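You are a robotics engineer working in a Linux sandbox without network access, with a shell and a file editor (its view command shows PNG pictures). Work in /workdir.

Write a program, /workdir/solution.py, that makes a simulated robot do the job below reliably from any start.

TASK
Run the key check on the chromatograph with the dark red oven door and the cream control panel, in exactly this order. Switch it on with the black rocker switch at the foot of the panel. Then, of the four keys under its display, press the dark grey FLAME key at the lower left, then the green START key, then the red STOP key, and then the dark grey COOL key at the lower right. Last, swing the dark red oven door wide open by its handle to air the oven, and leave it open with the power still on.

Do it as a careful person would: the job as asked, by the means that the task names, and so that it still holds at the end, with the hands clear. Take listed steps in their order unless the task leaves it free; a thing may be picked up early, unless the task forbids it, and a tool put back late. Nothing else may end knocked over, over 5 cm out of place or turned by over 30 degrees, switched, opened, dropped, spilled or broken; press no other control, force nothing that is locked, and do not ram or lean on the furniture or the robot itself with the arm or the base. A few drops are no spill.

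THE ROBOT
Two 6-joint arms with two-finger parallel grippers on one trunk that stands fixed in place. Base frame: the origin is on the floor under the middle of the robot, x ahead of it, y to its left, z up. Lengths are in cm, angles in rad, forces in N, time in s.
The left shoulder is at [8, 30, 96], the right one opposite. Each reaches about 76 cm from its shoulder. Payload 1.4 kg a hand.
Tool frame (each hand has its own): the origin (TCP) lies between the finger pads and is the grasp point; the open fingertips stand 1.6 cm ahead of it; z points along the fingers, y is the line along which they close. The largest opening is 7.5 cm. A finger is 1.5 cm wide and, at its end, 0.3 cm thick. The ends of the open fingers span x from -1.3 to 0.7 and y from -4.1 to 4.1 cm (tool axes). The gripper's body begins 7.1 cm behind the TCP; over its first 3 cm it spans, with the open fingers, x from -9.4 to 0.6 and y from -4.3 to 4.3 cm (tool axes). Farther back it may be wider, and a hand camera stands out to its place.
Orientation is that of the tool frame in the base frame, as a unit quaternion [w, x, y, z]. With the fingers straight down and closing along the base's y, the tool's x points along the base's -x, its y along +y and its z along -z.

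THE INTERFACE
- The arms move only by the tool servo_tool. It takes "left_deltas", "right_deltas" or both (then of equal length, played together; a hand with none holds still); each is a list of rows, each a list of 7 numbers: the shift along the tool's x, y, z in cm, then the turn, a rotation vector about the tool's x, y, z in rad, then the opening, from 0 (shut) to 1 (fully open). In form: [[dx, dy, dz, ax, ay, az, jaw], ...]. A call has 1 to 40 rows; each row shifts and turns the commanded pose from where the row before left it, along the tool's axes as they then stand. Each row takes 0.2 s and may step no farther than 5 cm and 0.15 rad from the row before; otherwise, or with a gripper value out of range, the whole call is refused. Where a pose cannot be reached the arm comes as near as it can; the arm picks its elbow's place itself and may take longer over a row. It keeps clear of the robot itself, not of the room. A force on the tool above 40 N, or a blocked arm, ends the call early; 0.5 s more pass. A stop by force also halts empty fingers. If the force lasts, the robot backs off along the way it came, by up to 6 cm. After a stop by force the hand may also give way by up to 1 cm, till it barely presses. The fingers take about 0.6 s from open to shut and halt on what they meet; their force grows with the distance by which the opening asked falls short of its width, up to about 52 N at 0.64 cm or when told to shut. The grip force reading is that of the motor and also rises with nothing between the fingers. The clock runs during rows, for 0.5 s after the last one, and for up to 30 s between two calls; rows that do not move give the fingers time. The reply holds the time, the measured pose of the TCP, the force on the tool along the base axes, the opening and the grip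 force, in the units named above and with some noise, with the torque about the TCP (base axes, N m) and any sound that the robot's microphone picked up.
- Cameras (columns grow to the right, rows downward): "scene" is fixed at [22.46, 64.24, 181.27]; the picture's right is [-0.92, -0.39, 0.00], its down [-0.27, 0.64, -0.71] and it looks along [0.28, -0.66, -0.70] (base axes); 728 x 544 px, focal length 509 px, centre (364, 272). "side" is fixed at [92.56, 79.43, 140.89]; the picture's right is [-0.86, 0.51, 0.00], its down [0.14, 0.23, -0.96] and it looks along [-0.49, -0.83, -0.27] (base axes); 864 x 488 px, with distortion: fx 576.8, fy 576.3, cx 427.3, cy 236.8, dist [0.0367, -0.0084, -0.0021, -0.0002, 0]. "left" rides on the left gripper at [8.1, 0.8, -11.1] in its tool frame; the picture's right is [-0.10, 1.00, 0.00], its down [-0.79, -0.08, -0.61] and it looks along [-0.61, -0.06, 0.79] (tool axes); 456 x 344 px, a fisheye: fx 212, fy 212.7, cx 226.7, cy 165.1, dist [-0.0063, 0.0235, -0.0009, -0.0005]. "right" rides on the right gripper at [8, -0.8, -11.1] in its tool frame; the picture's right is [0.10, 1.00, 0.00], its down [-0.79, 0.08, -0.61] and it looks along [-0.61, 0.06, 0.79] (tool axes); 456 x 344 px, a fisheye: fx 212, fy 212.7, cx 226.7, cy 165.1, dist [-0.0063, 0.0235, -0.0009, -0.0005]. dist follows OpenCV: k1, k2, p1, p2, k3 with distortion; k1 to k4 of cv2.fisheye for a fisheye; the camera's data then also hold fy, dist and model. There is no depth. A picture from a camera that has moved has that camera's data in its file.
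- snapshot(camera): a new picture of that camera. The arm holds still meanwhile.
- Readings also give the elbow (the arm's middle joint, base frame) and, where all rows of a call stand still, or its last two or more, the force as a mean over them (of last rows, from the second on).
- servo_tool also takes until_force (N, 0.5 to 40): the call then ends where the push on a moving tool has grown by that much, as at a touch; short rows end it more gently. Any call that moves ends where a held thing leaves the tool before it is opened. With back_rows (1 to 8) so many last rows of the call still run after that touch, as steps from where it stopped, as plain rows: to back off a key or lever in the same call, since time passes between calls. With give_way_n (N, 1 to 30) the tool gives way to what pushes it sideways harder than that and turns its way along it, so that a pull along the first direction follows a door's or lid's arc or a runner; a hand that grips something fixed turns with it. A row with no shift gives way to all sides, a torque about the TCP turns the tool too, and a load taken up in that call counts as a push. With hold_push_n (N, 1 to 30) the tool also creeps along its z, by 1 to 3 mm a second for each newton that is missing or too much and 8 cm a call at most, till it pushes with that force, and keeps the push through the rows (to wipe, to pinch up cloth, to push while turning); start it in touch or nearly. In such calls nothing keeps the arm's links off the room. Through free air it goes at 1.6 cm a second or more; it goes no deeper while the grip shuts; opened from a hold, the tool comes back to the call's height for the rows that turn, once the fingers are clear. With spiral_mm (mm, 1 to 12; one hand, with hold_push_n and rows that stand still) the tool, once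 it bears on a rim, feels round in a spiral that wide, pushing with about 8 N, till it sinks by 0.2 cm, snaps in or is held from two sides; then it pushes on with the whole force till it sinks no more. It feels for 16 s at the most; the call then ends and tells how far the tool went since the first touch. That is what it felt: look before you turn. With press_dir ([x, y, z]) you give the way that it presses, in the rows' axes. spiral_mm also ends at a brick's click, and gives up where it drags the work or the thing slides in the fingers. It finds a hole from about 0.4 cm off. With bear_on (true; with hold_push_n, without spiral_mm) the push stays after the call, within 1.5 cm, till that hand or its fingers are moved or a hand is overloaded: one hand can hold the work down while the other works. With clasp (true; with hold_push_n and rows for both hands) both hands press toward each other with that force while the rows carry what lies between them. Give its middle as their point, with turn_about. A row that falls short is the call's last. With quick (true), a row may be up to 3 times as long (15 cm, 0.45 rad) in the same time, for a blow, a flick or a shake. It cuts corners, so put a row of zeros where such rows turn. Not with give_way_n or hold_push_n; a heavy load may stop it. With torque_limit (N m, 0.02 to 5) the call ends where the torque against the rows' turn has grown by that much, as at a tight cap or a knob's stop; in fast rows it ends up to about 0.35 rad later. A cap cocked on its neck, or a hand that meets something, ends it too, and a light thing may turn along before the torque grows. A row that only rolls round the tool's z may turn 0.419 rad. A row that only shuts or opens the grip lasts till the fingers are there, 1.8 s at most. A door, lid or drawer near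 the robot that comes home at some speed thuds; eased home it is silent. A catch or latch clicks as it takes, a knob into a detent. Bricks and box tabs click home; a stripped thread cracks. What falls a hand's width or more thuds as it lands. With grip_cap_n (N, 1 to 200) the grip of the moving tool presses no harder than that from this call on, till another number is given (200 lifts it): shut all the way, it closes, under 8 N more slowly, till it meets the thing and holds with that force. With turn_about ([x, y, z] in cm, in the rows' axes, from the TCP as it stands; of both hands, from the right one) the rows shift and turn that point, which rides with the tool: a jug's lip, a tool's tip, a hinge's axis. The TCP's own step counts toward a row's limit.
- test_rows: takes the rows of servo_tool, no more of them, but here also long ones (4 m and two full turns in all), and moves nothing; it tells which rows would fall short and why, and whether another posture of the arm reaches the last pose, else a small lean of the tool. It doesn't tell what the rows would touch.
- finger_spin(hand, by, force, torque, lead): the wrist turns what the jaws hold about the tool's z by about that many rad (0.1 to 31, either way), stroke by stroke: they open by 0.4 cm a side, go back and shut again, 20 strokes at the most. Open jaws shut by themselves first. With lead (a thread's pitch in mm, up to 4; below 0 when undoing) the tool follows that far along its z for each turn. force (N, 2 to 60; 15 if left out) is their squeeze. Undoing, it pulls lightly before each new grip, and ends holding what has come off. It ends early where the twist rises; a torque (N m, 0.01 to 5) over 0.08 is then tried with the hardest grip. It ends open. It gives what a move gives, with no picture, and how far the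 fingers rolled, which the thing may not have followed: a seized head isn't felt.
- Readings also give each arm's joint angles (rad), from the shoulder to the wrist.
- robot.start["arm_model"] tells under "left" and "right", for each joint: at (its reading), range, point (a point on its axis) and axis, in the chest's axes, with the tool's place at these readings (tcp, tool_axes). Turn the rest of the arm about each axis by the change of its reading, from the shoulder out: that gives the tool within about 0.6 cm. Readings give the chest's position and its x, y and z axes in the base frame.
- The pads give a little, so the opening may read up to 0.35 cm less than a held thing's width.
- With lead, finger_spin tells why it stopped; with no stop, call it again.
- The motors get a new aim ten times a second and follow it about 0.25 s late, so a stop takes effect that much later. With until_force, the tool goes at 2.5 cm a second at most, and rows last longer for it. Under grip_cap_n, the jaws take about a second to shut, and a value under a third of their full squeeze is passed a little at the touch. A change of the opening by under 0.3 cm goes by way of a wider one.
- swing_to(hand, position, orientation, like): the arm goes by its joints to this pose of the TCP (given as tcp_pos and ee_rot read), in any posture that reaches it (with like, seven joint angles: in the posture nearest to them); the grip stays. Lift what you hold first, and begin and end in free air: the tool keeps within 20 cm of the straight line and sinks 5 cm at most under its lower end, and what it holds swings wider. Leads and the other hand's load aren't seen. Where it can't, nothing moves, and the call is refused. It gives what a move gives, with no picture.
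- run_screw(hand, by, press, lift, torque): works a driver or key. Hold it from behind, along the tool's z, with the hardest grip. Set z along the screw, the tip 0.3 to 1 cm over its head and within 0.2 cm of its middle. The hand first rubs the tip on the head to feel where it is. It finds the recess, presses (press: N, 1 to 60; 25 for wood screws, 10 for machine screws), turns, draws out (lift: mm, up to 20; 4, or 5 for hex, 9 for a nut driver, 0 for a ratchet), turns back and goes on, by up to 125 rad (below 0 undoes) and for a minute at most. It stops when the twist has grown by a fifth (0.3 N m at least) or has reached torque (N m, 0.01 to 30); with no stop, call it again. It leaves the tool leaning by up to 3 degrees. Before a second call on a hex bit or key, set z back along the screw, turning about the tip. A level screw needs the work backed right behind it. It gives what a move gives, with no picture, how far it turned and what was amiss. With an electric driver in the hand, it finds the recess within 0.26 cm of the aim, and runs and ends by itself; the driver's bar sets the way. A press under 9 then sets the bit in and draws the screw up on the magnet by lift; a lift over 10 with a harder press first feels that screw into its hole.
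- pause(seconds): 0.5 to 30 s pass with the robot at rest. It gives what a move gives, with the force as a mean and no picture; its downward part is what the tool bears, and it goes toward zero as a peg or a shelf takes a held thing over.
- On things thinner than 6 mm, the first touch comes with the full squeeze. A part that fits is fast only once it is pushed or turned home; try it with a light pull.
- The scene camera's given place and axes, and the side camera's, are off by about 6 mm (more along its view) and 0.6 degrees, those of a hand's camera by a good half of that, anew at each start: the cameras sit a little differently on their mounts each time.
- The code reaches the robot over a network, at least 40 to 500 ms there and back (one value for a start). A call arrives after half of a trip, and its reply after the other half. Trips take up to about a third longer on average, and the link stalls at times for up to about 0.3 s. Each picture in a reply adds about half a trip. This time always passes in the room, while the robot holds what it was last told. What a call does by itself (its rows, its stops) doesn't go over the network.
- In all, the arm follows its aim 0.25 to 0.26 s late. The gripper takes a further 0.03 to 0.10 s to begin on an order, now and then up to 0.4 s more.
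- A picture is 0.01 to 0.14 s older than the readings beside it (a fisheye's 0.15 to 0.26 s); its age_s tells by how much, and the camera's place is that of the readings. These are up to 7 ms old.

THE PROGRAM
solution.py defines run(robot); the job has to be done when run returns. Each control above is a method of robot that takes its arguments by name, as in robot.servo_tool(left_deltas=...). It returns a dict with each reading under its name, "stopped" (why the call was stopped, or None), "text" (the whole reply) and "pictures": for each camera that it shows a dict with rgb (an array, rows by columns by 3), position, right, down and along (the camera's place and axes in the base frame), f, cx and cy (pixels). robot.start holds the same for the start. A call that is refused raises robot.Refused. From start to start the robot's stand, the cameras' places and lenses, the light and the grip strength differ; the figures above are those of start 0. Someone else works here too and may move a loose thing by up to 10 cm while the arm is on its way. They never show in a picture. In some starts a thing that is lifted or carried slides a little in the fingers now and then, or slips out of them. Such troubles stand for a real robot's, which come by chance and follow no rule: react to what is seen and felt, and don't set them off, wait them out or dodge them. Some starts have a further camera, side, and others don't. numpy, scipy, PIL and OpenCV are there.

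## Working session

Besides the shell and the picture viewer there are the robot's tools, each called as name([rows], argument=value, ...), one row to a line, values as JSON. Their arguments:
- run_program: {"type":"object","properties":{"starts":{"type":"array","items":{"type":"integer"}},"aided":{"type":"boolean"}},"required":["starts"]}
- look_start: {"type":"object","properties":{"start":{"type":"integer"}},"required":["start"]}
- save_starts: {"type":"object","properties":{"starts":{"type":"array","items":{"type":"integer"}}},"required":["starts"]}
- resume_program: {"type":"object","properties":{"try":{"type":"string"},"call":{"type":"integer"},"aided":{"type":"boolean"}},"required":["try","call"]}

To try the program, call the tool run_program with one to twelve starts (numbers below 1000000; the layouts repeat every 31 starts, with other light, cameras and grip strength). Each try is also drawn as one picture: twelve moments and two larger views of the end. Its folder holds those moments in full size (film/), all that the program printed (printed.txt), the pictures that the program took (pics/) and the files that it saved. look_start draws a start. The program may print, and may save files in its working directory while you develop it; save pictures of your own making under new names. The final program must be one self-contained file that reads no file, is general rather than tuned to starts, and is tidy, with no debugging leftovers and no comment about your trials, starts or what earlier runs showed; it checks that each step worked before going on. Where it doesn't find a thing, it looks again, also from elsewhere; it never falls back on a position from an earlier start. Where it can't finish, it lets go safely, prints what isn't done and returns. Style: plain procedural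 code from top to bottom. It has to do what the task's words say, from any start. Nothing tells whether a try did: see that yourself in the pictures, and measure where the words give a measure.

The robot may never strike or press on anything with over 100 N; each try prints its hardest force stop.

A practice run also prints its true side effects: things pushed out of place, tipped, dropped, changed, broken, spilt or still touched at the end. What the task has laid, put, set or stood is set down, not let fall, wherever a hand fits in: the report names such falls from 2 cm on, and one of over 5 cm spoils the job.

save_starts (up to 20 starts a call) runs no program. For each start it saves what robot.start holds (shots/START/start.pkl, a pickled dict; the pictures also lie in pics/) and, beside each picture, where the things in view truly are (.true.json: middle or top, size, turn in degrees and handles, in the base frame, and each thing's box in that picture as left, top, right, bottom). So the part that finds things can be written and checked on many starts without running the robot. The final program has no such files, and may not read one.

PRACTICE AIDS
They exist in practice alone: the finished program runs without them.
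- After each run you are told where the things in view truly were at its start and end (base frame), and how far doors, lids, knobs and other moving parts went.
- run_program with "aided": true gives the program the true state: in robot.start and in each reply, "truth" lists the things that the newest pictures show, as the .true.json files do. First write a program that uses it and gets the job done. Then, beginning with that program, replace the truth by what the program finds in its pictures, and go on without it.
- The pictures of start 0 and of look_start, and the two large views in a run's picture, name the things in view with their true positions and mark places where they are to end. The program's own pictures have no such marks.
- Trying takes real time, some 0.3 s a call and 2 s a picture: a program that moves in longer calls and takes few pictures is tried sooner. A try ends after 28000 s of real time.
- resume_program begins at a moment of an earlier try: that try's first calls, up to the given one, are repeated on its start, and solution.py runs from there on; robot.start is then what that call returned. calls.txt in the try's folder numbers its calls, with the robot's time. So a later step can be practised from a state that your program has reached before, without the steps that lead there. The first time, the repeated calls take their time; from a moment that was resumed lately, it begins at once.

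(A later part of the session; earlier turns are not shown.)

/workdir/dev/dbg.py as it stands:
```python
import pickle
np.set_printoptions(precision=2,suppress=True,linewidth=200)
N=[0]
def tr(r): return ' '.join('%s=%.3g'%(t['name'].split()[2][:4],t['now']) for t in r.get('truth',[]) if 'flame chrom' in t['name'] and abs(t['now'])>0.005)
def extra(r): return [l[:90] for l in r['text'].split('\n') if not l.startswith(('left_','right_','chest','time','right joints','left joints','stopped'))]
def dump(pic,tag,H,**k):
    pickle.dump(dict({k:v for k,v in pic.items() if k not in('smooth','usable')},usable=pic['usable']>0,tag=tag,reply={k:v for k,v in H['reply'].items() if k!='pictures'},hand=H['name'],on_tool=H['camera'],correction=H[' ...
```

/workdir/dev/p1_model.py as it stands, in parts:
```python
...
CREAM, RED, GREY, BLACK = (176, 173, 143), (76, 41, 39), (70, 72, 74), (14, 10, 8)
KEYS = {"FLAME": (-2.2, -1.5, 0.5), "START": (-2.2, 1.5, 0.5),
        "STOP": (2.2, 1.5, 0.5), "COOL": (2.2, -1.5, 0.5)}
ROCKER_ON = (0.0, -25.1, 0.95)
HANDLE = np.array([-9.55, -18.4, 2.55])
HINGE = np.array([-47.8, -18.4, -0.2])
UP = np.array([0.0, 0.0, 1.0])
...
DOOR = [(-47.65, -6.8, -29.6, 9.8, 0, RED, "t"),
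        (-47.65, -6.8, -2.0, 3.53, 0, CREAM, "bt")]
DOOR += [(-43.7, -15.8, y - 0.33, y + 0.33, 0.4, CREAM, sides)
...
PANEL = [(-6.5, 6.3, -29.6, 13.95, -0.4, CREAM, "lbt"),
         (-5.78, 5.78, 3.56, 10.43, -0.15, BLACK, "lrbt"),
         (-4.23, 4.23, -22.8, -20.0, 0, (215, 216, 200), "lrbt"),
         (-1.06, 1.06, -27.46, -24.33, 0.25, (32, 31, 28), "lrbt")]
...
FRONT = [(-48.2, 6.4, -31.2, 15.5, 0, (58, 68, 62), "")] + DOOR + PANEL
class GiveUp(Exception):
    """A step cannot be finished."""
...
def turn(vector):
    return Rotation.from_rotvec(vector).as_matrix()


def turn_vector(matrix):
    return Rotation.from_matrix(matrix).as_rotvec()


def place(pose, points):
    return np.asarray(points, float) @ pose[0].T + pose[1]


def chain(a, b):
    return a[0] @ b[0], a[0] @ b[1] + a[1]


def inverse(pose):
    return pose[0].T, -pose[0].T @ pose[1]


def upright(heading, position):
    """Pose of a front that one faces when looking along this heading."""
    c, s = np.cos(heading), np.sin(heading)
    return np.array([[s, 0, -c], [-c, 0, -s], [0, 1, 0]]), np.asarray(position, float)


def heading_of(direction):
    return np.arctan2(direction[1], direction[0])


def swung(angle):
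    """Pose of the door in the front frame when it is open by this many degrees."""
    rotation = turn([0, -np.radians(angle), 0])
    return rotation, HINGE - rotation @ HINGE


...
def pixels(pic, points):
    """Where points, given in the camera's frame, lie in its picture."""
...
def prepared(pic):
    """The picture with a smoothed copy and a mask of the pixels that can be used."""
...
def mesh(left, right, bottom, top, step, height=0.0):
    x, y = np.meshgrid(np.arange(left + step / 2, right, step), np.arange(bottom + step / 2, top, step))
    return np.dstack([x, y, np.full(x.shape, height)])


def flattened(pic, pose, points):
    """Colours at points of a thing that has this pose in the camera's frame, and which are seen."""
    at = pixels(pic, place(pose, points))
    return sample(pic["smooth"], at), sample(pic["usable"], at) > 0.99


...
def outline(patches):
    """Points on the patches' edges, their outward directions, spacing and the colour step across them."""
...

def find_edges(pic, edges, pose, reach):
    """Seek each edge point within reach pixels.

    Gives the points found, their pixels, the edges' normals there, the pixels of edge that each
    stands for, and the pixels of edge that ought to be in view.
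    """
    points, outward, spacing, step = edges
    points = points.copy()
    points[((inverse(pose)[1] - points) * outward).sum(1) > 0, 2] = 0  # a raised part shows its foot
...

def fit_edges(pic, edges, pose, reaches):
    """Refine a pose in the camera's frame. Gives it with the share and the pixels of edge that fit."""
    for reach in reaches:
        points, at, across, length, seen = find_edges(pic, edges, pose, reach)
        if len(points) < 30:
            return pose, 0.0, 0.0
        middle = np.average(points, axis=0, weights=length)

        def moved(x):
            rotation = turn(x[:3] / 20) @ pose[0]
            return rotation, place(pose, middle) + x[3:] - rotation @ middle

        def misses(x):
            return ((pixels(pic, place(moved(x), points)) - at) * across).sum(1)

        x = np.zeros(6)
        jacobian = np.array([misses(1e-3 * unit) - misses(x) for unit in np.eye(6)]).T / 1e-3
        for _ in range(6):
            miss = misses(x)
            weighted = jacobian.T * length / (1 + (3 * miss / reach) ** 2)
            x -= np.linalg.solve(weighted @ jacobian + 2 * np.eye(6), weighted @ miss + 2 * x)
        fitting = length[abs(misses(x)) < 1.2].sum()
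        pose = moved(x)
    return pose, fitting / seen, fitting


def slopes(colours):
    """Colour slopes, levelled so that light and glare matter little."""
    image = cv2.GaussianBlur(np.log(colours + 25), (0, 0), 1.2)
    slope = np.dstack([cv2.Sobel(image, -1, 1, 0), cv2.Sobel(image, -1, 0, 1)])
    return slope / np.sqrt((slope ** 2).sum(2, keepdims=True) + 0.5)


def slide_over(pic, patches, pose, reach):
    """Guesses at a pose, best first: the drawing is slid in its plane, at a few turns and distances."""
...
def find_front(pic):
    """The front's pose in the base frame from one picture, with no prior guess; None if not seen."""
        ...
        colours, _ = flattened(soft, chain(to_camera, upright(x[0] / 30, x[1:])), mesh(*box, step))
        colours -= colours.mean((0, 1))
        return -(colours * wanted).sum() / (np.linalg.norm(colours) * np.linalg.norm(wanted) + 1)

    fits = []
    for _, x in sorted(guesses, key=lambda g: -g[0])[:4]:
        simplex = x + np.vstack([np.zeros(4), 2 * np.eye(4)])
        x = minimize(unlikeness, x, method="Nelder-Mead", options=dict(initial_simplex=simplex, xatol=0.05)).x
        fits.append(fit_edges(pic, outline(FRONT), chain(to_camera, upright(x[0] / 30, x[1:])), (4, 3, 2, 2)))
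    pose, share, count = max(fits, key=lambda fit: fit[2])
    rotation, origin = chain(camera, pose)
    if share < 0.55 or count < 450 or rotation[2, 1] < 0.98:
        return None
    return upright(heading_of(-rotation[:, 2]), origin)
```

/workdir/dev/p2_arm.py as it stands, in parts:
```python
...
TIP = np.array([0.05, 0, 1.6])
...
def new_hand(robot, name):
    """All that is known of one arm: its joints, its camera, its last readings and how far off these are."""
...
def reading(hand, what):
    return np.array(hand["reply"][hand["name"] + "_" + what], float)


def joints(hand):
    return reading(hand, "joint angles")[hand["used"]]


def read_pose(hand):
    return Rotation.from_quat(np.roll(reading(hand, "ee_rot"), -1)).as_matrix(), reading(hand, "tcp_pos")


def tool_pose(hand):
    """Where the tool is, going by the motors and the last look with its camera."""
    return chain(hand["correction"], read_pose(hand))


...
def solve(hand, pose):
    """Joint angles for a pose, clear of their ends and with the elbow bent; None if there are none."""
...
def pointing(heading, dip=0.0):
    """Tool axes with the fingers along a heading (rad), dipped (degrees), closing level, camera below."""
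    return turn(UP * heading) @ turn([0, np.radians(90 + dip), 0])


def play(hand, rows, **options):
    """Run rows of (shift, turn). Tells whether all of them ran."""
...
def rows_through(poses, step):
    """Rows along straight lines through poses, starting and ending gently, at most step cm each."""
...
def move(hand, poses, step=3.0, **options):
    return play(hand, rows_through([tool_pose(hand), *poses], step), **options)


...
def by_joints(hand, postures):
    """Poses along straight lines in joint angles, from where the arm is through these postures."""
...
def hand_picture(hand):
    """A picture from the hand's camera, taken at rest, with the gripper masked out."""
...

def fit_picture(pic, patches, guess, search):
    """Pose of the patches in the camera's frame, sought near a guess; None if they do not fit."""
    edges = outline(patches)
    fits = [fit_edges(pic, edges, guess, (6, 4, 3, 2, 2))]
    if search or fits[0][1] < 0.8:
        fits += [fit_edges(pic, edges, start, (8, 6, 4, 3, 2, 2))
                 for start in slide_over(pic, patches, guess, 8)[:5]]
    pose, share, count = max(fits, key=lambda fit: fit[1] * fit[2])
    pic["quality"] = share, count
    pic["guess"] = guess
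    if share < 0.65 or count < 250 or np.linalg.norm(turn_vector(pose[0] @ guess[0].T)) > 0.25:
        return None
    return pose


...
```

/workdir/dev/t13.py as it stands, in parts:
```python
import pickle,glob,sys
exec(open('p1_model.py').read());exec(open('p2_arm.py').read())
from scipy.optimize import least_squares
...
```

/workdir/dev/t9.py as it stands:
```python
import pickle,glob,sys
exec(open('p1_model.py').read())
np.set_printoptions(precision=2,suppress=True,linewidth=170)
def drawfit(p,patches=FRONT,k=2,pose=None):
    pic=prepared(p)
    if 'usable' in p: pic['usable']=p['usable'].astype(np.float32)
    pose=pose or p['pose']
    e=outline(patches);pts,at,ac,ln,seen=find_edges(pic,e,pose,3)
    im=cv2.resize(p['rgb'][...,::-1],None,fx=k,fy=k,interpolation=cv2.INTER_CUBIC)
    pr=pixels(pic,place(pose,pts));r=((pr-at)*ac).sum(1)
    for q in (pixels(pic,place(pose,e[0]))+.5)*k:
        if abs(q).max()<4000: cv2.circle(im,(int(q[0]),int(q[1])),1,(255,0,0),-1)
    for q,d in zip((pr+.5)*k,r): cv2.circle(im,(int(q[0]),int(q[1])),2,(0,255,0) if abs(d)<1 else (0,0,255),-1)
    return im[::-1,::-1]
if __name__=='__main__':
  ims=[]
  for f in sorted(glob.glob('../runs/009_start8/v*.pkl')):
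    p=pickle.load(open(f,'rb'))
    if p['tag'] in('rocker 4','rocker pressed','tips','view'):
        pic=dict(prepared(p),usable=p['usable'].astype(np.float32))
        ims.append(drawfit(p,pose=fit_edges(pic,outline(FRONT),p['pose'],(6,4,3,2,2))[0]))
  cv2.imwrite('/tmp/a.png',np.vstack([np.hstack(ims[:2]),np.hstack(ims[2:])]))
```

```bash
cd /workdir; head -24 runs/010_start8/printed.txt | cut -c1-200; tail -12 runs/010_start8/calls.txt | cut -c1-150; ls runs/010_start8/pics | tail -5; cd dev; python - <<'E'
from t9 import *
fs=sorted(glob.glob('../runs/010_start8/v*.pkl'));P={}
for f in fs:
    p=pickle.load(open(f,'rb'));P[p['tag']]=p
ims=[drawfit(P['gripped']),drawfit(P['park'],pose=P['park']['guess']),drawfit(P['L panel'],PANEL),drawfit(P['L door'],DOOR)]
cv2.imwrite('/tmp/a.png',np.vstack([np.hstack(ims[:2]),np.hstack(ims[2:])]))
E
```

```text
view OK [   0.96 1666.34] tip [  0.83 -12.85  13.54] [ 2.7  -4.26 -0.83] q [ 0.57  0.38  1.63 -0.13  2.52  0.25]
rocker 4 OK [  0.94 617.78] tip [0.24 0.26 4.78] [ 1.94 -5.16 -1.04] q [ 0.41  0.67  1.57 -0.21  2.41  0.28]
rocker 2.2 OK [  0.95 617.74] tip [-0.06 -0.    2.02] [ 1.64 -5.33 -1.1 ] q [ 0.35  0.72  1.47 -0.16  2.35  0.26]
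rocker 1.0 OK [  0.88 591.5 ] tip [-0.03  0.19  0.92] [ 1.58 -5.35 -1.07] q [ 0.33  0.73  1.44 -0.14  2.32  0.26]
rocker pressed tcp [  0.31 -25.87   4.3 ] F [-4. -1. -2.] w 0.0  powe=20 ['heard: click']
FLAME 4 OK [   0.91 1808.43] tip [-0.33 -0.38  3.16] [ 2.14 -4.3  -1.1 ] q [ 0.4   0.58  1.23 -0.36  2.3  -0.14]
FLAME 2.2 OK [   0.93 1858.2 ] tip [-0.44  0.51  2.91] [ 2.21 -4.26 -0.69] q [ 0.39  0.58  1.23 -0.4   2.27 -0.16]
FLAME 1.0 OK [   0.91 1766.82] tip [0.44 0.69 1.07] [ 2.06 -4.4  -0.82] q [ 0.35  0.58  1.23 -0.4   2.24 -0.16]
FLAME pressed tcp [-1.54 -1.09  4.44] F [-8.  2. -4.] w 0.0  powe=20 ['a touch in row 11; it went on from row 12', 'heard: click']
START 4 OK [   0.92 1614.4 ] tip [-0.07 -0.62  3.64] [ 2.2  -4.3  -0.94] q [ 0.41  0.56  1.18 -0.32  2.3  -0.17]
START 2.2 OK [   0.9  1464.03] tip [0.27 1.06 3.02] [ 2.31 -4.2  -0.85] q [ 0.39  0.56  1.12 -0.28  2.28 -0.16]
START 1.0 OK [   0.88 1511.62] tip [0.12 0.3  1.1 ] [ 2.   -4.43 -0.7 ] q [ 0.35  0.61  1.08 -0.28  2.24 -0.16]
START pressed tcp [-2.03  1.17  4.5 ] F [-8.  2. -3.] w 0.0  powe=20 ['a touch in row 11; it went on from row 12', 'heard: click']
STOP 4 OK [   0.94 1346.46] tip [-0.04  0.62  4.28] [ 2.22 -4.17 -1.02] q [ 0.38  0.37  1.41 -0.36  2.27 -0.16]
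STOP 2.2 OK [   0.88 1258.68] tip [0.7  0.59 2.43] [ 1.92 -4.73 -0.99] q [ 0.33  0.38  1.4  -0.36  2.23 -0.15]
STOP 1.0 OK [   0.86 1367.41] tip [ 0.04 -0.08  1.  ] [ 1.79 -4.91 -1.19] q [ 0.31  0.43  1.36 -0.36  2.2  -0.15]
STOP pressed tcp [2.33 0.86 5.43] F [-5.  2. -3.] w 0.0  powe=20 ['a touch in row 10; it went on from row 11', 'heard: click']
COOL 4 OK [   0.87 1493.31] tip [ 0.31 -0.01  3.94] [ 2.14 -4.62 -1.08] q [ 0.37  0.37  1.54 -0.47  2.25 -0.14]
COOL 2.2 OK [   0.89 1530.68] tip [0.43 0.75 2.97] [ 1.95 -4.88 -0.87] q [ 0.35  0.38  1.51 -0.48  2.24 -0.15]
COOL 1.0 OK [   0.88 1528.41] tip [-0.01  0.04  1.06] [ 1.87 -4.69 -1.08] q [ 0.31  0.43  1.47 -0.47  2.2  -0.15]
COOL pressed tcp [ 2.33 -2.2   5.45] F [-5.  2. -3.] w 0.0  powe=20 ['a touch in row 10; it went on from row 11', 'heard: click']
display OK [   0.86 1184.64] tip [0.15 6.42 6.74] [ 2.65 -4.25 -1.97] q [ 0.44  0.45  1.14 -0.18  2.33 -0.16]
handle 9 OK [   0.92 1152.57] tip [4.63 0.01 7.63] [ 2.71 -4.17 -0.9 ] q [ 0.54  0.72  1.52 -0.58  2.48 -0.01]
handle 5 OK [   0.92 1175.83] tip [ 1.22 -0.59  4.16] [ 2.71 -4.22 -0.63] q [ 0.49  0.9   1.2  -0.45  2.46 -0.01]
77 123.1 s servo_tool
78 125.4 s servo_tool
79 128.4 s servo_tool
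80 129.7 s pause
81 129.9 s snapshot
82 136.4 s pause
83 136.7 s snapshot
84 140.8 s servo_tool
85 142.1 s pause
86 142.3 s snapshot
87 144.3 s pause
88 144.6 s snapshot
103_scene.png
106_left.json
106_left.png
109_left.json
109_left.png
```

View /tmp/a.png

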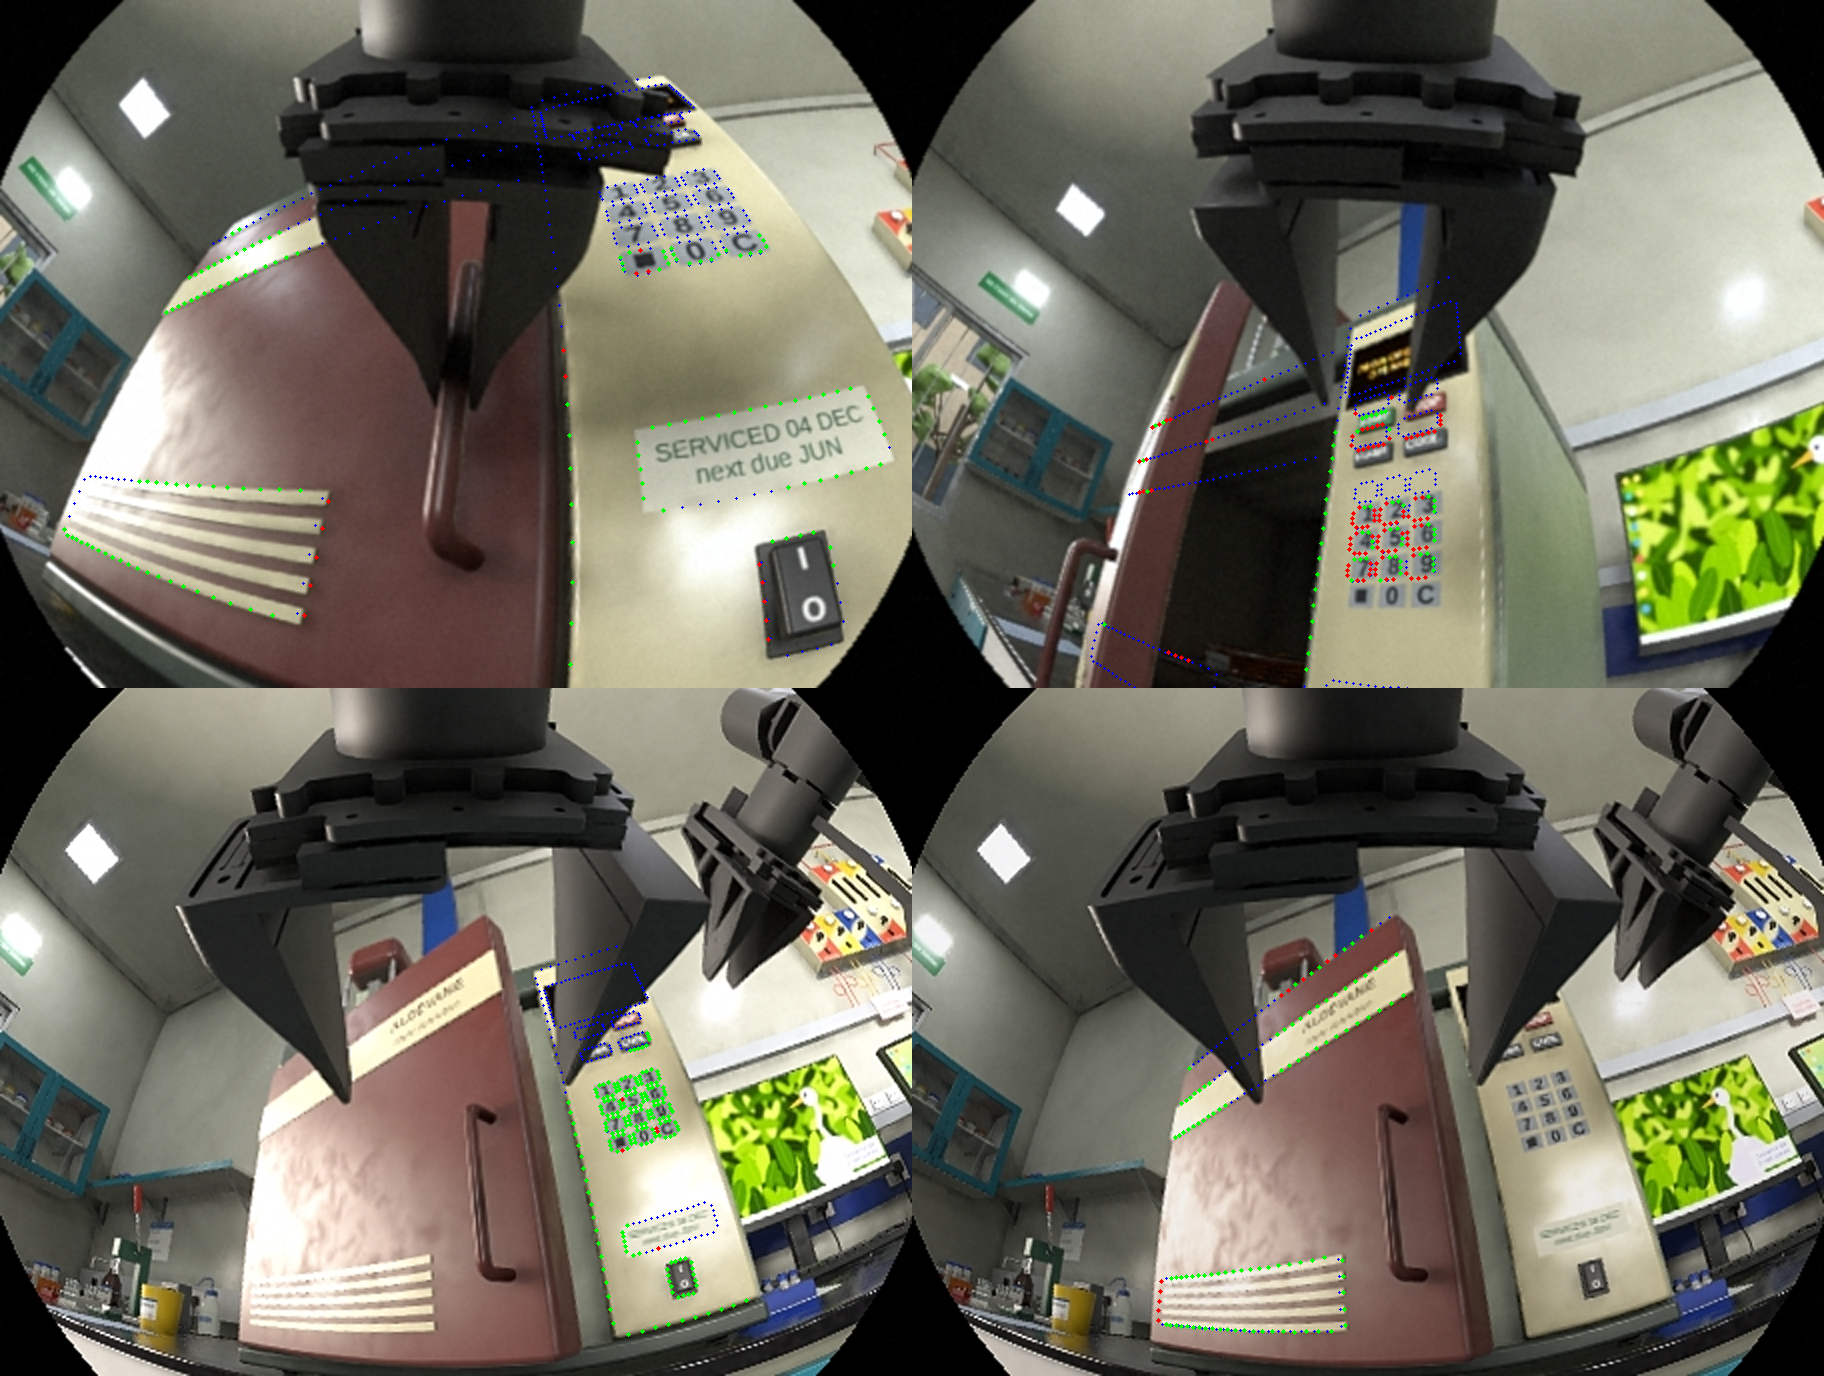

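View /workdir/runs/010_start8/film.png

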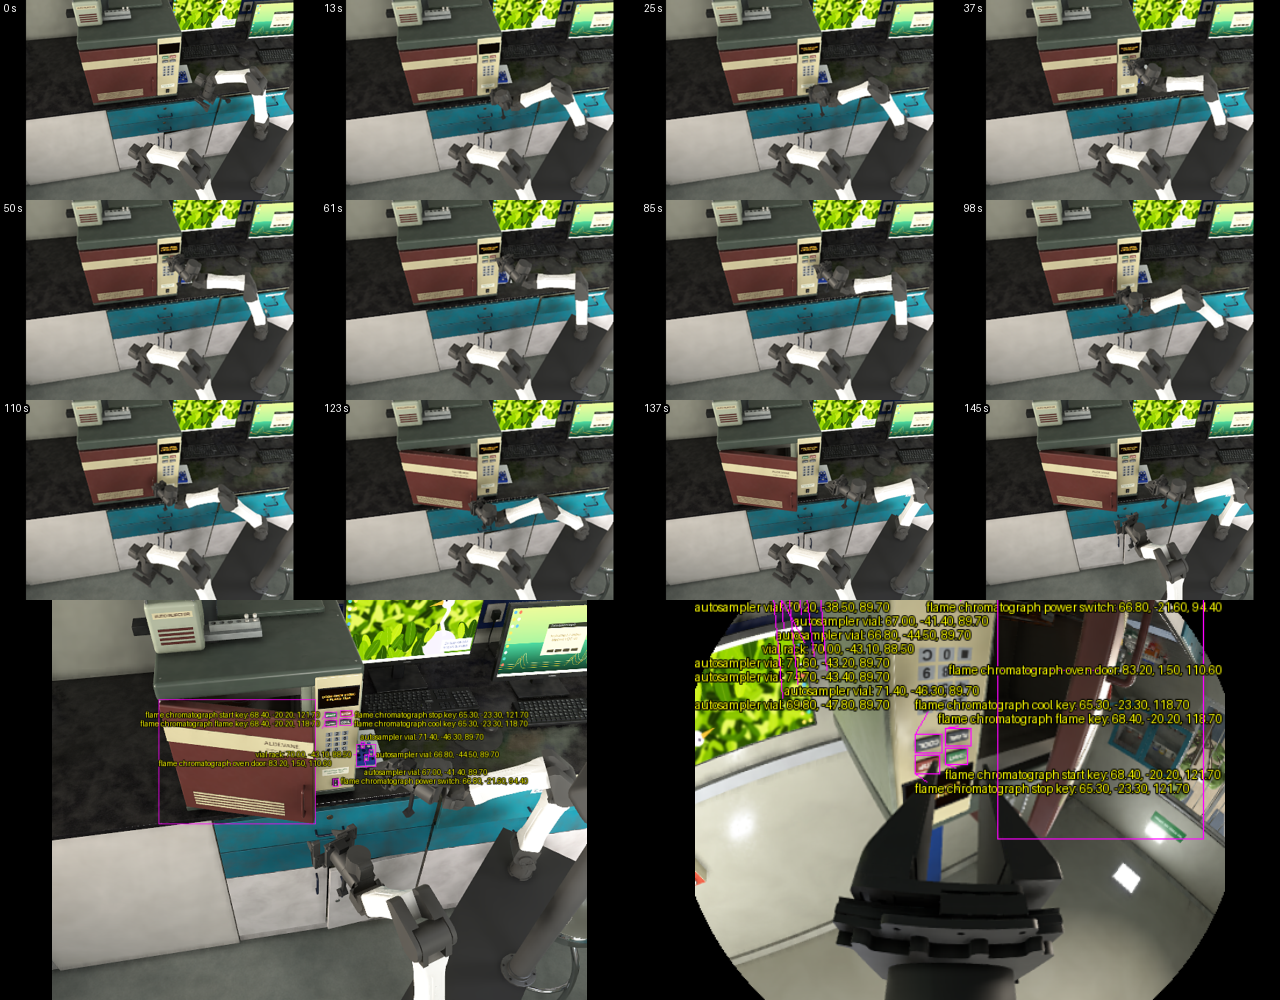

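```bash
cd /workdir/dev; cp p1_model.py p1_old.py; cp p2_arm.py p2_old.py; python - <<'E'
s=open('p1_model.py').read()
s=s.replace('(-47.65, -6.8, -2.0, 3.53, 0, CREAM, "bt")]','(-47.65, -6.95, -2.0, 3.53, 0, CREAM, "rbt")]')
a=s.index('def find_edges');b=s.index('def slopes')
old=s[a:b]
old=old[:old.index('def fit_edges')]
new=old+'''def fit_edges(pic, pose, angle, reaches, ajar=False):
    """Refine the front's pose in the camera's frame and, if the door is ajar, its angle.

    Gives both, with the share and the pixels of edge that fit.
    """
    fit = dict(pose=pose, angle=angle, share=0.0, length=0.0)
    stiffness = np.array([2, 2, 2, 2, 2, 2, 1 if ajar else 1e9])
    for reach in reaches:
        panel = find_edges(pic, outline(PANEL), pose, reach)
        door = find_edges(pic, outline(DOOR), chain(pose, swung(angle)), reach)
        at, across, length = (np.concatenate([panel[k], door[k]]) for k in (1, 2, 3))
        if len(at) < 30:
            return fit
        middle = np.average(np.vstack([panel[0], door[0]]), axis=0, weights=length)

        def moved(x):
            rotation = turn(x[:3] / 20) @ pose[0]
            return rotation, place(pose, middle) + x[3:6] - rotation @ middle

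        def misses(x):
            points = np.vstack([panel[0], place(swung(angle + x[6]), door[0])])
            return ((pixels(pic, place(moved(x), points)) - at) * across).sum(1)

        x = np.zeros(7)
        jacobian = np.array([misses(1e-3 * unit) - misses(x) for unit in np.eye(7)]).T / 1e-3
        for _ in range(6):
            miss = misses(x)
            weighted = jacobian.T * length / (1 + (3 * miss / reach) ** 2)
            x -= np.linalg.solve(weighted @ jacobian + np.diag(stiffness), weighted @ miss + stiffness * x)
        good = length * (abs(misses(x)) < 1.2)
        pose, angle = moved(x), angle + x[6]
    return dict(pose=pose, angle=angle, share=good.sum() / (panel[4] + door[4]), length=good.sum(),
                on_door=good[len(panel[0]):].sum())


'''
s=s[:a]+new+s[b:]
s=s.replace('''fits.append(fit_edges(pic, outline(FRONT), chain(to_camera, upright(x[0] / 30, x[1:])), (4, 3, 2, 2)))
    pose, share, count = max(fits, key=lambda fit: fit[2])
    rotation, origin = chain(camera, pose)
    if share < 0.55 or count < 450 or rotation[2, 1] < 0.98:''','''fits.append(fit_edges(pic, chain(to_camera, upright(x[0] / 30, x[1:])), 0, (4, 3, 2, 2)))
    best = max(fits, key=lambda fit: fit["length"])
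    rotation, origin = chain(camera, best["pose"])
    if best["share"] < 0.6 or best["length"] < 700 or rotation[2, 1] < 0.98:''')
open('p1_model.py','w').write(s)
s=open('p2_arm.py').read()
a=s.index('def fit_picture')
s=s[:a]+'''def fit_picture(pic, guess, angle, search):
    """The best fit near a guess at the front's pose and the door's angle (0: shut); None if it is poor."""
    def merit(fit):
        return fit["share"] * fit["length"]

    ajar = angle > 0
    best = fit_edges(pic, guess, angle, (6, 4, 3, 2, 2), ajar)
    if search or best["share"] < 0.75:
        starts = slide_over(pic, PANEL if ajar else FRONT, guess, 8)[:5]
        best = max([best] + [fit_edges(pic, start, angle, (8, 6, 4, 3, 2, 2), ajar) for start in starts], key=merit)
        if ajar:
            best = max([best] + [fit_edges(pic, best["pose"], angle + change, (4, 3, 2, 2), ajar)
                                 for change in range(-9, 10, 3)], key=merit)
    pic.update(best, guess=guess)
    off = np.linalg.norm(turn_vector(best["pose"][0] @ guess[0].T))
    return best if best["share"] > 0.6 and best["length"] > 250 and off < 0.25 else None


def look(hand, front, angle=0, search=False):
    """Correct the hand's readings by a look at the front. Gives the picture with its fit, or None."""
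    pic = hand_picture(hand)
    hand["pic"] = pic
    fit = fit_picture(pic, chain(inverse(chain(tool_pose(hand), hand["camera"])), front), angle, search)
    if fit is None:
        return None
    hand["correction"] = chain(front, inverse(chain(chain(read_pose(hand), hand["camera"]), fit["pose"])))
    return dict(pic, **fit)
'''
open('p2_arm.py','w').write(s)
E
cat > t9.py <<'E'
import pickle,glob,sys
exec(open('/workdir/dev/p1_model.py').read());exec(open('/workdir/dev/p2_arm.py').read())
np.set_printoptions(precision=2,suppress=True,linewidth=170)
def load(d):
    P={}
    for f in sorted(glob.glob(f'/workdir/runs/{d}/v*.pkl')):
        p=pickle.load(open(f,'rb'));t=p['tag']
        while t in P: t+='+'
        P[t]=dict(prepared(p),usable=p['usable'].astype(np.float32))
    return P
def drawfit(p,pose=None,angle=None,k=2):
    pose=pose or p['pose'];angle=p.get('angle',0) if angle is None else angle
    im=cv2.resize(p['rgb'][...,::-1],None,fx=k,fy=k,interpolation=cv2.INTER_CUBIC)
    for patches,F in((PANEL,pose),(DOOR,chain(pose,swung(angle)))):
        e=outline(patches);pts,at,ac,ln,seen=find_edges(p,e,F,3)
        pr=pixels(p,place(F,pts));r=((pr-at)*ac).sum(1)
        for q in (pixels(p,place(F,e[0]))+.5)*k:
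            if abs(q).max()<4000: cv2.circle(im,(int(q[0]),int(q[1])),1,(255,0,0),-1)
        for q,d in zip((pr+.5)*k,r): cv2.circle(im,(int(q[0]),int(q[1])),2,(0,255,0) if abs(d)<1 else (0,0,255),-1)
    for q in (pixels(p,place(F,HANDLE+np.outer(np.arange(-4,5),[0,1,0])))+.5)*k: cv2.circle(im,(int(q[0]),int(q[1])),1,(0,255,255),-1)
    return im[::-1,::-1] if p.get('model')=='fisheye' else im
def sheet(ims,n=2):
    while len(ims)%n: ims.append(ims[0]*0)
    cv2.imwrite('/tmp/a.png',np.vstack([np.hstack(ims[k:k+n]) for k in range(0,len(ims),n)]))
E
python - <<'E'
from t9 import *
import time
P=load('010_start8');ims=[]
for t,a in (('L panel',22),('L panel',15),('park',22),('handle 3',0),('handle 9',0)):
    p=P[t];t0=time.time();f=fit_picture(p,p['guess'],a,True);print(t,p['angle'],p['share'],p['length'],p['on_door'],place(chain(inverse(p['pose']),inverse(p['on_tool'])),TIP),time.time()-t0)
    ims.append(drawfit(p))
sheet([ims[0],ims[3]])
E
```

```text
L panel 19.762449702546718 0.8789842691803684 1171.36295103955 457.79310865006005 [-10.01 -18.89  26.91] 1.1175756454467773
L panel 19.762376761002947 0.8799663451317344 1172.6386425713877 459.09522081509556 [-10.   -18.89  26.91] 0.7861876487731934
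park 18.469194326263906 0.9259578832551375 992.0367688428148 25.500286419790307 [ 7.08 -7.51 13.91] 0.8233873844146729
handle 3 3.467167606442761e-08 0.9085152533850623 1135.0152457426439 382.4560165666189 [ -8.93 -18.59   4.22] 0.6645693778991699
handle 9 6.943357550611446e-08 0.9371188229817339 1187.8045851649551 476.62699848317845 [ -4.91 -18.4   10.17] 0.6483578681945801
```

View /tmp/a.png

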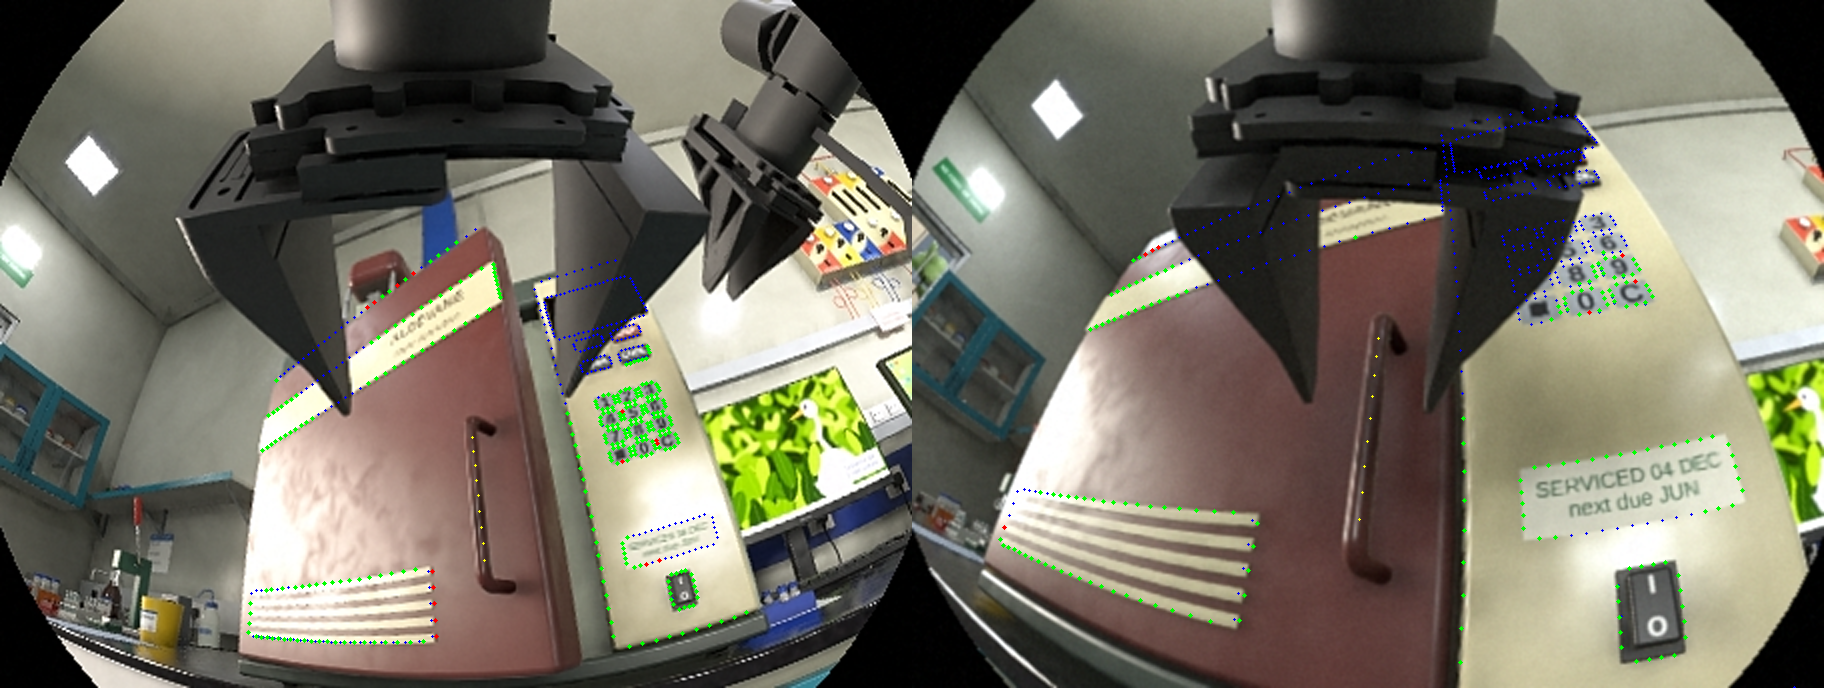

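```bash
cd /workdir/dev; cat > p3_job.py <<'E'


def see(hand, front, angle=0, search=False):
    """Look at the front; where that fails, look again from farther back and turned a little."""
    for twist in (0.0, 0.1, -0.2, None):
        pic = look(hand, front, angle, search)
        if pic is not None:
            return pic
        if twist is not None:
            rotation, position = tool_pose(hand)
            move(hand, [(turn(UP * twist) @ rotation, position - 1.5 * rotation[:, 2])])
    raise GiveUp(f"the {hand['name']} hand's camera does not make out the instrument")


def facing(front, slant, dip=0):
    """Tool axes that point at the front, slant degrees to the left of square."""
    return pointing(heading_of(-front[0][:, 2]) + np.radians(slant), dip)


def posed(axes, nose, point):
    """The pose with these axes that puts the nose, a point of the tool, at a point."""
    return axes, point - axes @ nose


def line_up(hand, front, angle, point, nose, axes, way):
    """Bring the nose to rest before a point, with way left to go. Gives the door's angle as last seen.

    Each attempt ends in the same run-up. So the joints' friction is the same each time,
    and the miss that the camera finds can be taken off.
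    """
    direction = way / np.linalg.norm(way)
    for attempt in range(7):
        target = place(chain(front, swung(angle)), point) - way
        start = posed(axes, nose, target - 3 * direction)
        rows = rows_through([tool_pose(hand), start], 2.0)
        if attempt:
            rows = np.vstack([rows, rows_through([start, posed(axes, nose, target)], 0.8)])
        if not play(hand, rows):
            raise GiveUp(f"the {hand['name']} arm was stopped on its way")
        angle = angle and see(hand, front, angle)["angle"] or see(hand, front) and 0
        miss = place(tool_pose(hand), nose) - place(chain(front, swung(angle)), point) + way
        note("line_up", hand, front, miss @ front[0])
        if attempt and np.linalg.norm(np.cross(miss, direction)) < 0.2 + 0.03 * attempt and abs(miss @ direction) < 1:
            return angle
    raise GiveUp(f"the {hand['name']} hand does not come to rest on its mark")


def advance(hand, nose, point, direction, beyond=0.0, **options):
    """Go straight on along a direction till the nose is level with a point, or beyond it."""
    rotation, position = tool_pose(hand)
    distance = (point - place((rotation, position), nose)) @ direction + beyond
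    return move(hand, [(rotation, position + distance * direction)], 0.5, **options)


def back_off(hand, direction, distance):
    rotation, position = tool_pose(hand)
    return move(hand, [(rotation, position + distance * direction)], 1.5)


def set_jaws(hand, opening):
    hand["jaw"] = opening / 7.5
    play(hand, np.zeros((5, 6)))


# ---------------------------------------------------------------- the job

def locate(robot):
    return find_front(prepared(robot.start["pictures"]["scene"]))


def raise_hand(hand, front, pose, angle=0):
    """From the rest posture to a pose before the instrument, drawing the arm in to clear the bench."""
    posture = solve(hand, pose)
    if posture is None:
        raise GiveUp(f"the instrument is out of the {hand['name']} arm's reach")
    tucked = np.r_[0.3, -0.1, 1.8, joints(hand)[3:]]
    if not move(hand, by_joints(hand, [tucked, posture]), 4.0):
        raise GiveUp(f"the {hand['name']} arm was stopped on its way")
    return see(hand, front, angle, search=True)


def read_display(hand, front, angle=0):
    """The display's lit strokes, seen square on."""
    move(hand, [posed(facing(front, 25, -10), TIP, place(front, (0, 6, 7.5)))])
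    pic = see(hand, front, angle)
    note("display", hand, front)
    colours, _ = flattened(pic, pic["pose"], mesh(-5.5, 5.5, 3.9, 10.1, 0.1))
    return np.maximum(colours[..., 0] - colours[..., 2] - 25, 0)


def press(hand, front, point, axes, depth):
    """Push a control once with the shut fingertips and come off it. Tells whether it clicked."""
    inward = -front[0][:, 2]
    line_up(hand, front, 0, point, TIP, axes, 2 * inward)
    advance(hand, TIP, place(front, point), inward, depth, until_force=25)
    note("pressed", hand, front)
    heard = hand["reply"]["text"]
    back_off(hand, -inward, 5 + depth)
    note("released", hand, front)
    return "click" in heard + hand["reply"]["text"]


def holds_bar(hand):
    return 0.45 < reading(hand, "gripper_width") < 1.5


def take_handle(hand, front, angle, slant):
    axes = facing(front, slant)
    hand["jaw"] = 3 / 7.5
    angle = line_up(hand, front, angle, HANDLE, GRIP, axes, 3 * axes[:, 2])
    advance(hand, GRIP, place(chain(front, swung(angle)), HANDLE), axes[:, 2], until_force=20)
    note("advanced", hand, front)
    set_jaws(hand, 0)
    note("gripped", hand, front)
    return holds_bar(hand)


def held_angle(hand, front):
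    """The door's angle, going by where the hand holds its handle."""
    arm, shut = place(inverse(front), place(tool_pose(hand), GRIP)) - HINGE, HANDLE - HINGE
    return np.degrees(np.arctan2(arm[2], arm[0]) - np.arctan2(shut[2], shut[0]))


def on_handle(front, angle, slant):
    return posed(facing(front, slant), GRIP, place(chain(front, swung(angle)), HANDLE))


def widest(hand, front):
    """The widest angle to which the arm can hold the handle, and the hand's slant there."""
    for angle in range(98, 60, -1):
        if solve(hand, on_handle(front, angle, EDGEWISE - angle)) is not None:
            return angle, EDGEWISE - angle
    raise GiveUp("the handle's arc is out of reach")


def pull(hand, front, slant, goal, last_slant):
    """Draw the held handle along its arc while the hand pivots on the bar."""
    first = held_angle(hand, front)
    for _ in range(14):
        angle = held_angle(hand, front)
        if angle > goal - 1 or not holds_bar(hand):
            break
        angles = np.linspace(angle, min(angle + 12, goal), 7)
        slants = np.interp(angles, (first, goal), (slant, last_slant))
        ok = play(hand, rows_through([on_handle(front, *step) for step in zip(angles, slants)], 0.9))
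        note("pull %.1f" % held_angle(hand, front), hand, chain(front, swung(angle)))
        if not ok:
            break
    return held_angle(hand, front)


def let_go(hand):
    set_jaws(hand, 1.8)
    back_off(hand, -tool_pose(hand)[0][:, 2], 8)


GRIP = np.array([0, 0, 0.5])
EDGEWISE = 98


def run(robot):
    left, right = new_hand(robot, "left"), new_hand(robot, "right")
    front = locate(robot)
    right["jaw"] = 0
    raise_hand(right, front, posed(facing(front, 22, 10), TIP, place(front, (0, -14, 12))))
    press(right, front, ROCKER_ON, facing(front, 18, 15), 1.3)
    read_display(right, front)
    for name, point in KEYS.items():
        press(right, front, point, facing(front, 25, -10), 1.3)
        read_display(right, front)
    move(right, [posed(facing(front, 22), TIP, place(front, (-5, -18, 11)))])
    see(right, front)
    take_handle(right, front, 0, 22)
    angle = pull(right, front, 22, 21, 22)
    let_go(right)
    move(right, [posed(facing(front, 35), TIP, place(front, (9, -12, 14)))])
    axes = facing(front, 22)
    pic = raise_hand(left, front, posed(axes, GRIP, place(chain(front, swung(angle)), HANDLE) - 12 * axes[:, 2]), angle)
    note("left view", left, front)
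    take_handle(left, front, pic["angle"], 22)
    goal, slant = widest(left, front)
    print(goal, slant)
    angle = pull(left, front, 22, goal, slant)
    look(left, front, angle);note("end", left, front)
    set_jaws(left, 1.8);note("opened", left, front)
    let_go(left)
    look(left, front, angle);note("let go", left, front)
    robot.snapshot(camera="scene")
    robot.snapshot(camera="side")
E
cat >> dbg.py <<'E'
SEEN=[None]
def note(tag,H,F,v=''):
    r=H['reply'];p=H.get('pic');q=''
    if p is not None and p is not SEEN[0]:
        SEEN[0]=p;dump(p,tag,H,front=F);q='fit %.2f %d/%d a=%.1f'%(p['share'],p['length'],p.get('on_door',0),p['angle'])
    print('%.0f'%r['time_s'],tag,v if len(v) else place(inverse(F),place(tool_pose(H),TIP)),q,'F',(reading(H,'contact_force')@F[0]).round(0),'w %.2f el %.2f'%(reading(H,'gripper_width'),joints(H)[2]),(r['stopped'] or '')[:60],tr(r),*extra(r))
E
cat p1_model.py p2_arm.py p3_job.py dbg.py > ../solution.py
```

```text
(no output)
```

run_program(starts=[8], aided=true)

```text
start 8: the program ran to its end; ended at 207 s after 117 calls; force stops 0; side effects: none; picture: runs/011_start8/film.png
truly, at the start (base frame, cm): flame chromatograph power switch middle [66.8, -21.6, 94.2], turned to -0.0 degrees (shut 0.0, open 20.0); flame chromatograph flame key middle [68.4, -20.2, 118.7], slid to -0.0 (shut 0.0, open 0.2); flame chromatograph start key middle [68.4, -20.2, 121.7], slid to -0.0 (shut 0.0, open 0.2); flame chromatograph stop key middle [65.3, -23.3, 121.7], slid to -0.0 (shut 0.0, open 0.2); flame chromatograph cool key middle [65.3, -23.3, 118.7], slid to -0.0 (shut 0.0, open 0.2); flame chromatograph oven door middle [87.6, -3.8, 110.6], turned to 0.0 degrees (shut 0.0, open 105.0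); autosampler vial middle [67.0, -41.4, 89.7], turned -135.0 degrees; autosampler vial middle [66.8, -44.5, 89.7], turned -135.0 degrees; vial rack middle [70.0, -43.1, 88.5], turned -138.0 degrees; autosampler vial middle [71.6, -43.2, 89.7], turned -135.0 degrees; autosampler vial middle [71.4, -46.3, 89.7], turned -135.0 degrees; bench paper middle [71.9, -47.6, 87.5], its own corners [[69.7, -36.1, 87.5], [60.8, -44.2, 87.6], [74.1, -59.0, 87.5], [83.1, -51.0, 87.5]], 100% lying open; spares upper drawer middle [79.8, -31.9, 73.4], slid to 0.0 (shut 0.0, open 36.0)
truly, at the end (base frame, cm): flame chromatograph power switch middle [66.8, -21.6, 94.4], turned to 20.0 degrees (shut 0.0, open 20.0); flame chromatograph flame key middle [68.4, -20.2, 118.7], slid to -0.0 (shut 0.0, open 0.2); flame chromatograph start key middle [68.4, -20.2, 121.7], slid to -0.0 (shut 0.0, open 0.2); flame chromatograph stop key middle [65.3, -23.3, 121.7], slid to -0.0 (shut 0.0, open 0.2); flame chromatograph cool key middle [65.3, -23.3, 118.7], slid to -0.0 (shut 0.0, open 0.2); flame chromatograph oven door middle [85.2, 24.8, 110.6], turned to 89.1 degrees (shut 0.0, open 105.0); autosampler vial middle [70.2, -38.5, 89.7], turned -135.0 degrees; autosampler vial middle [67.0, -41.4, 89.7], turned -135.0 degrees; autosampler vial middle [66.8, -44.5, 89.7], turned -135.0 degrees; vial rack middle [70.0, -43.1, 88.5], turned -138.0 degrees; autosampler vial middle [71.6, -43.2, 89.7], turned -135.0 degrees; autosampler vial middle [74.7, -43.4, 89.7], turned -135.0 degrees; autosampler vial middle [71.4, -46.3, 89.7], turned -135.0 degrees; autosampler vial middle [69.8, -47.8, 89.7], turned -135.0 degrees; bench paper middle [71.9, -47.6, 87.5], its own corners [[69.7, -36.1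, 87.5], [60.8, -44.2, 87.6], [74.1, -59.0, 87.5], [83.1, -51.0, 87.5]], 100% lying open
truly, parts that move: flame chromatograph power switch turns from 0 (shut) to 20 (open) degrees: -0 at the start, -0 to 20 on the way, 20 at the end; flame chromatograph flame key slides from 0 (shut) to 2 (open) mm: -0 at the start, -0 to 2 on the way, -0 at the end; flame chromatograph start key slides from 0 (shut) to 2 (open) mm: -0 at the start, -0 to 2 on the way, -0 at the end; flame chromatograph stop key slides from 0 (shut) to 2 (open) mm: -0 at the start, -0 to 2 on the way, -0 at the end; flame chromatograph cool key slides from 0 (shut) to 2 (open) mm: -0 at the start, -0 to 2 on the way, -0 at the end; flame chromatograph oven door turns from 0 (shut) to 105 (open) degrees: 0 at the start, 0 to 89.1 on the way, 89.1 at the end; spares upper drawer slides from 0 (shut) to 360 (open) mm: 0 at the start, 0 to 0 on the way, 0 at the end; spares lower drawer slides from 0 (shut) to 360 (open) mm: 0 at the start, 0 to 0 on the way, 0 at the end
el 1.15  powe=20
99 line_up [-0.19 -0.19  3.45] fit 0.88 1530/324 a=-0.0 F [-4.  1. -2.] w 0.00 el 1.56  powe=20
104 line_up [0.64 0.58 0.28] fit 0.91 1606/315 a=-0.0 F [ 4. -2.  3.] w 0.00 el 1.51  powe=20
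108 line_up [-0.04 -0.16  0.03] fit 0.92 1634/347 a=-0.0 F [ 5. -1.  3.] w 0.00 el 1.49  powe=20
112 pressed [ 1.91 -1.54  0.33]  F [ 9. -4. 10.] w 0.00 el 1.41  powe=20 cool=0.2 heard: click
114 released [ 1.79 -2.44  4.84]  F [-5.  2. -3.] w 0.00 el 1.55  powe=20
119 display [0.16 6.63 7.43] fit 0.98 1371/461 a=-0.0 F [ 4. -1.  1.] w 0.00 el 1.13  powe=20
128 line_up [ 1.08 -0.74  3.63] fit 0.91 1248/420 a=0.0 F [ 7. -1.  2.] w 3.01 el 1.28  powe=20
133 line_up [-0.03 -0.13  0.06] fit 0.91 1227/403 a=0.0 F [7. 0. 3.] w 3.01 el 1.08  powe=20
136 advanced [-10.07 -18.46   1.56]  F [-1.  0. -0.] w 3.01 el 0.86  powe=20
138 gripped [-10.03 -18.54   1.52]  F [ 7. -0.  4.] w 0.87 el 0.86  powe=20
141 pull 10.3 [-11.14 -18.45   8.27]  F [ 4. -0. -0.] w 0.87 el 0.96  powe=20 oven=9.6
144 pull 20.8 [-11.24 -18.27   8.54]  F [ 8.  0. -2.] w 0.87 el 0.84  powe=20 oven=20
157 left view [ -9.32 -17.45  27.31] fit 0.91 1301/499 a=20.9 F [-0.  2.  1.] w 7.50 el 2.15  powe=20 oven=20.7
162 line_up [ 1.55 -0.4   2.91] fit 0.89 1305/391 a=21.1 F [ 2. -0.  5.] w 2.98 el 1.82  powe=20 oven=20.7
166 line_up [ 0.51 -0.17 -0.23] fit 0.86 1256/312 a=21.3 F [2. 0. 4.] w 2.98 el 1.64  powe=20 oven=20.7
171 line_up [-0.04  0.17  0.05] fit 0.88 1334/356 a=21.2 F [2. 1. 4.] w 2.98 el 1.64  powe=20 oven=20.7
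174 advanced [-13.5  -18.4   15.19]  F [2. 0. 5.] w 2.98 el 1.46  powe=20 oven=20.7
176 gripped [-13.44 -18.37  15.16]  F [1. 1. 3.] w 0.87 el 1.46  powe=20 oven=20.8
88 10
180 pull 31.7 [-11.31 -18.68   8.72]  F [ 0.  1. -4.] w 0.87 el 1.74  powe=20 oven=31.3
183 pull 42.8 [-11.45 -18.91   9.11]  F [-3. -0. -3.] w 0.87 el 1.86  powe=20 oven=42.4
186 pull 55.7 [-11.82 -19.13  10.5 ]  F [ 3. -1. -2.] w 0.87 el 1.83  powe=20 oven=55.5
189 pull 67.4 [-11.69 -19.25   9.89]  F [10. -2. -4.] w 0.87 el 1.61  powe=20 oven=67.3
193 pull 79.7 [-11.9  -19.27  10.36]  F [ 7. -2. -5.] w 0.87 el 1.15  powe=20 oven=79.7
195 pull 88.1 [-11.3  -22.2    8.13]  F [-1. -3.  1.] w 0.87 el 0.32  powe=20 oven=88.8
198 end [-49.01 -18.26  39.08] fit 0.94 725/48 a=86.2 F [-4. -2. -3.] w 0.87 el 0.29  powe=20 oven=88.9
200 opened [-48.86 -17.29  39.07]  F [3. 2. 1.] w 1.77 el 0.28  powe=20 oven=89
206 let go [-48.14 -19.13  46.37] fit 0.99 669/0 a=88.2 F [-7.  0. -3.] w 1.77 el 1.00  powe=20 oven=89.1
```

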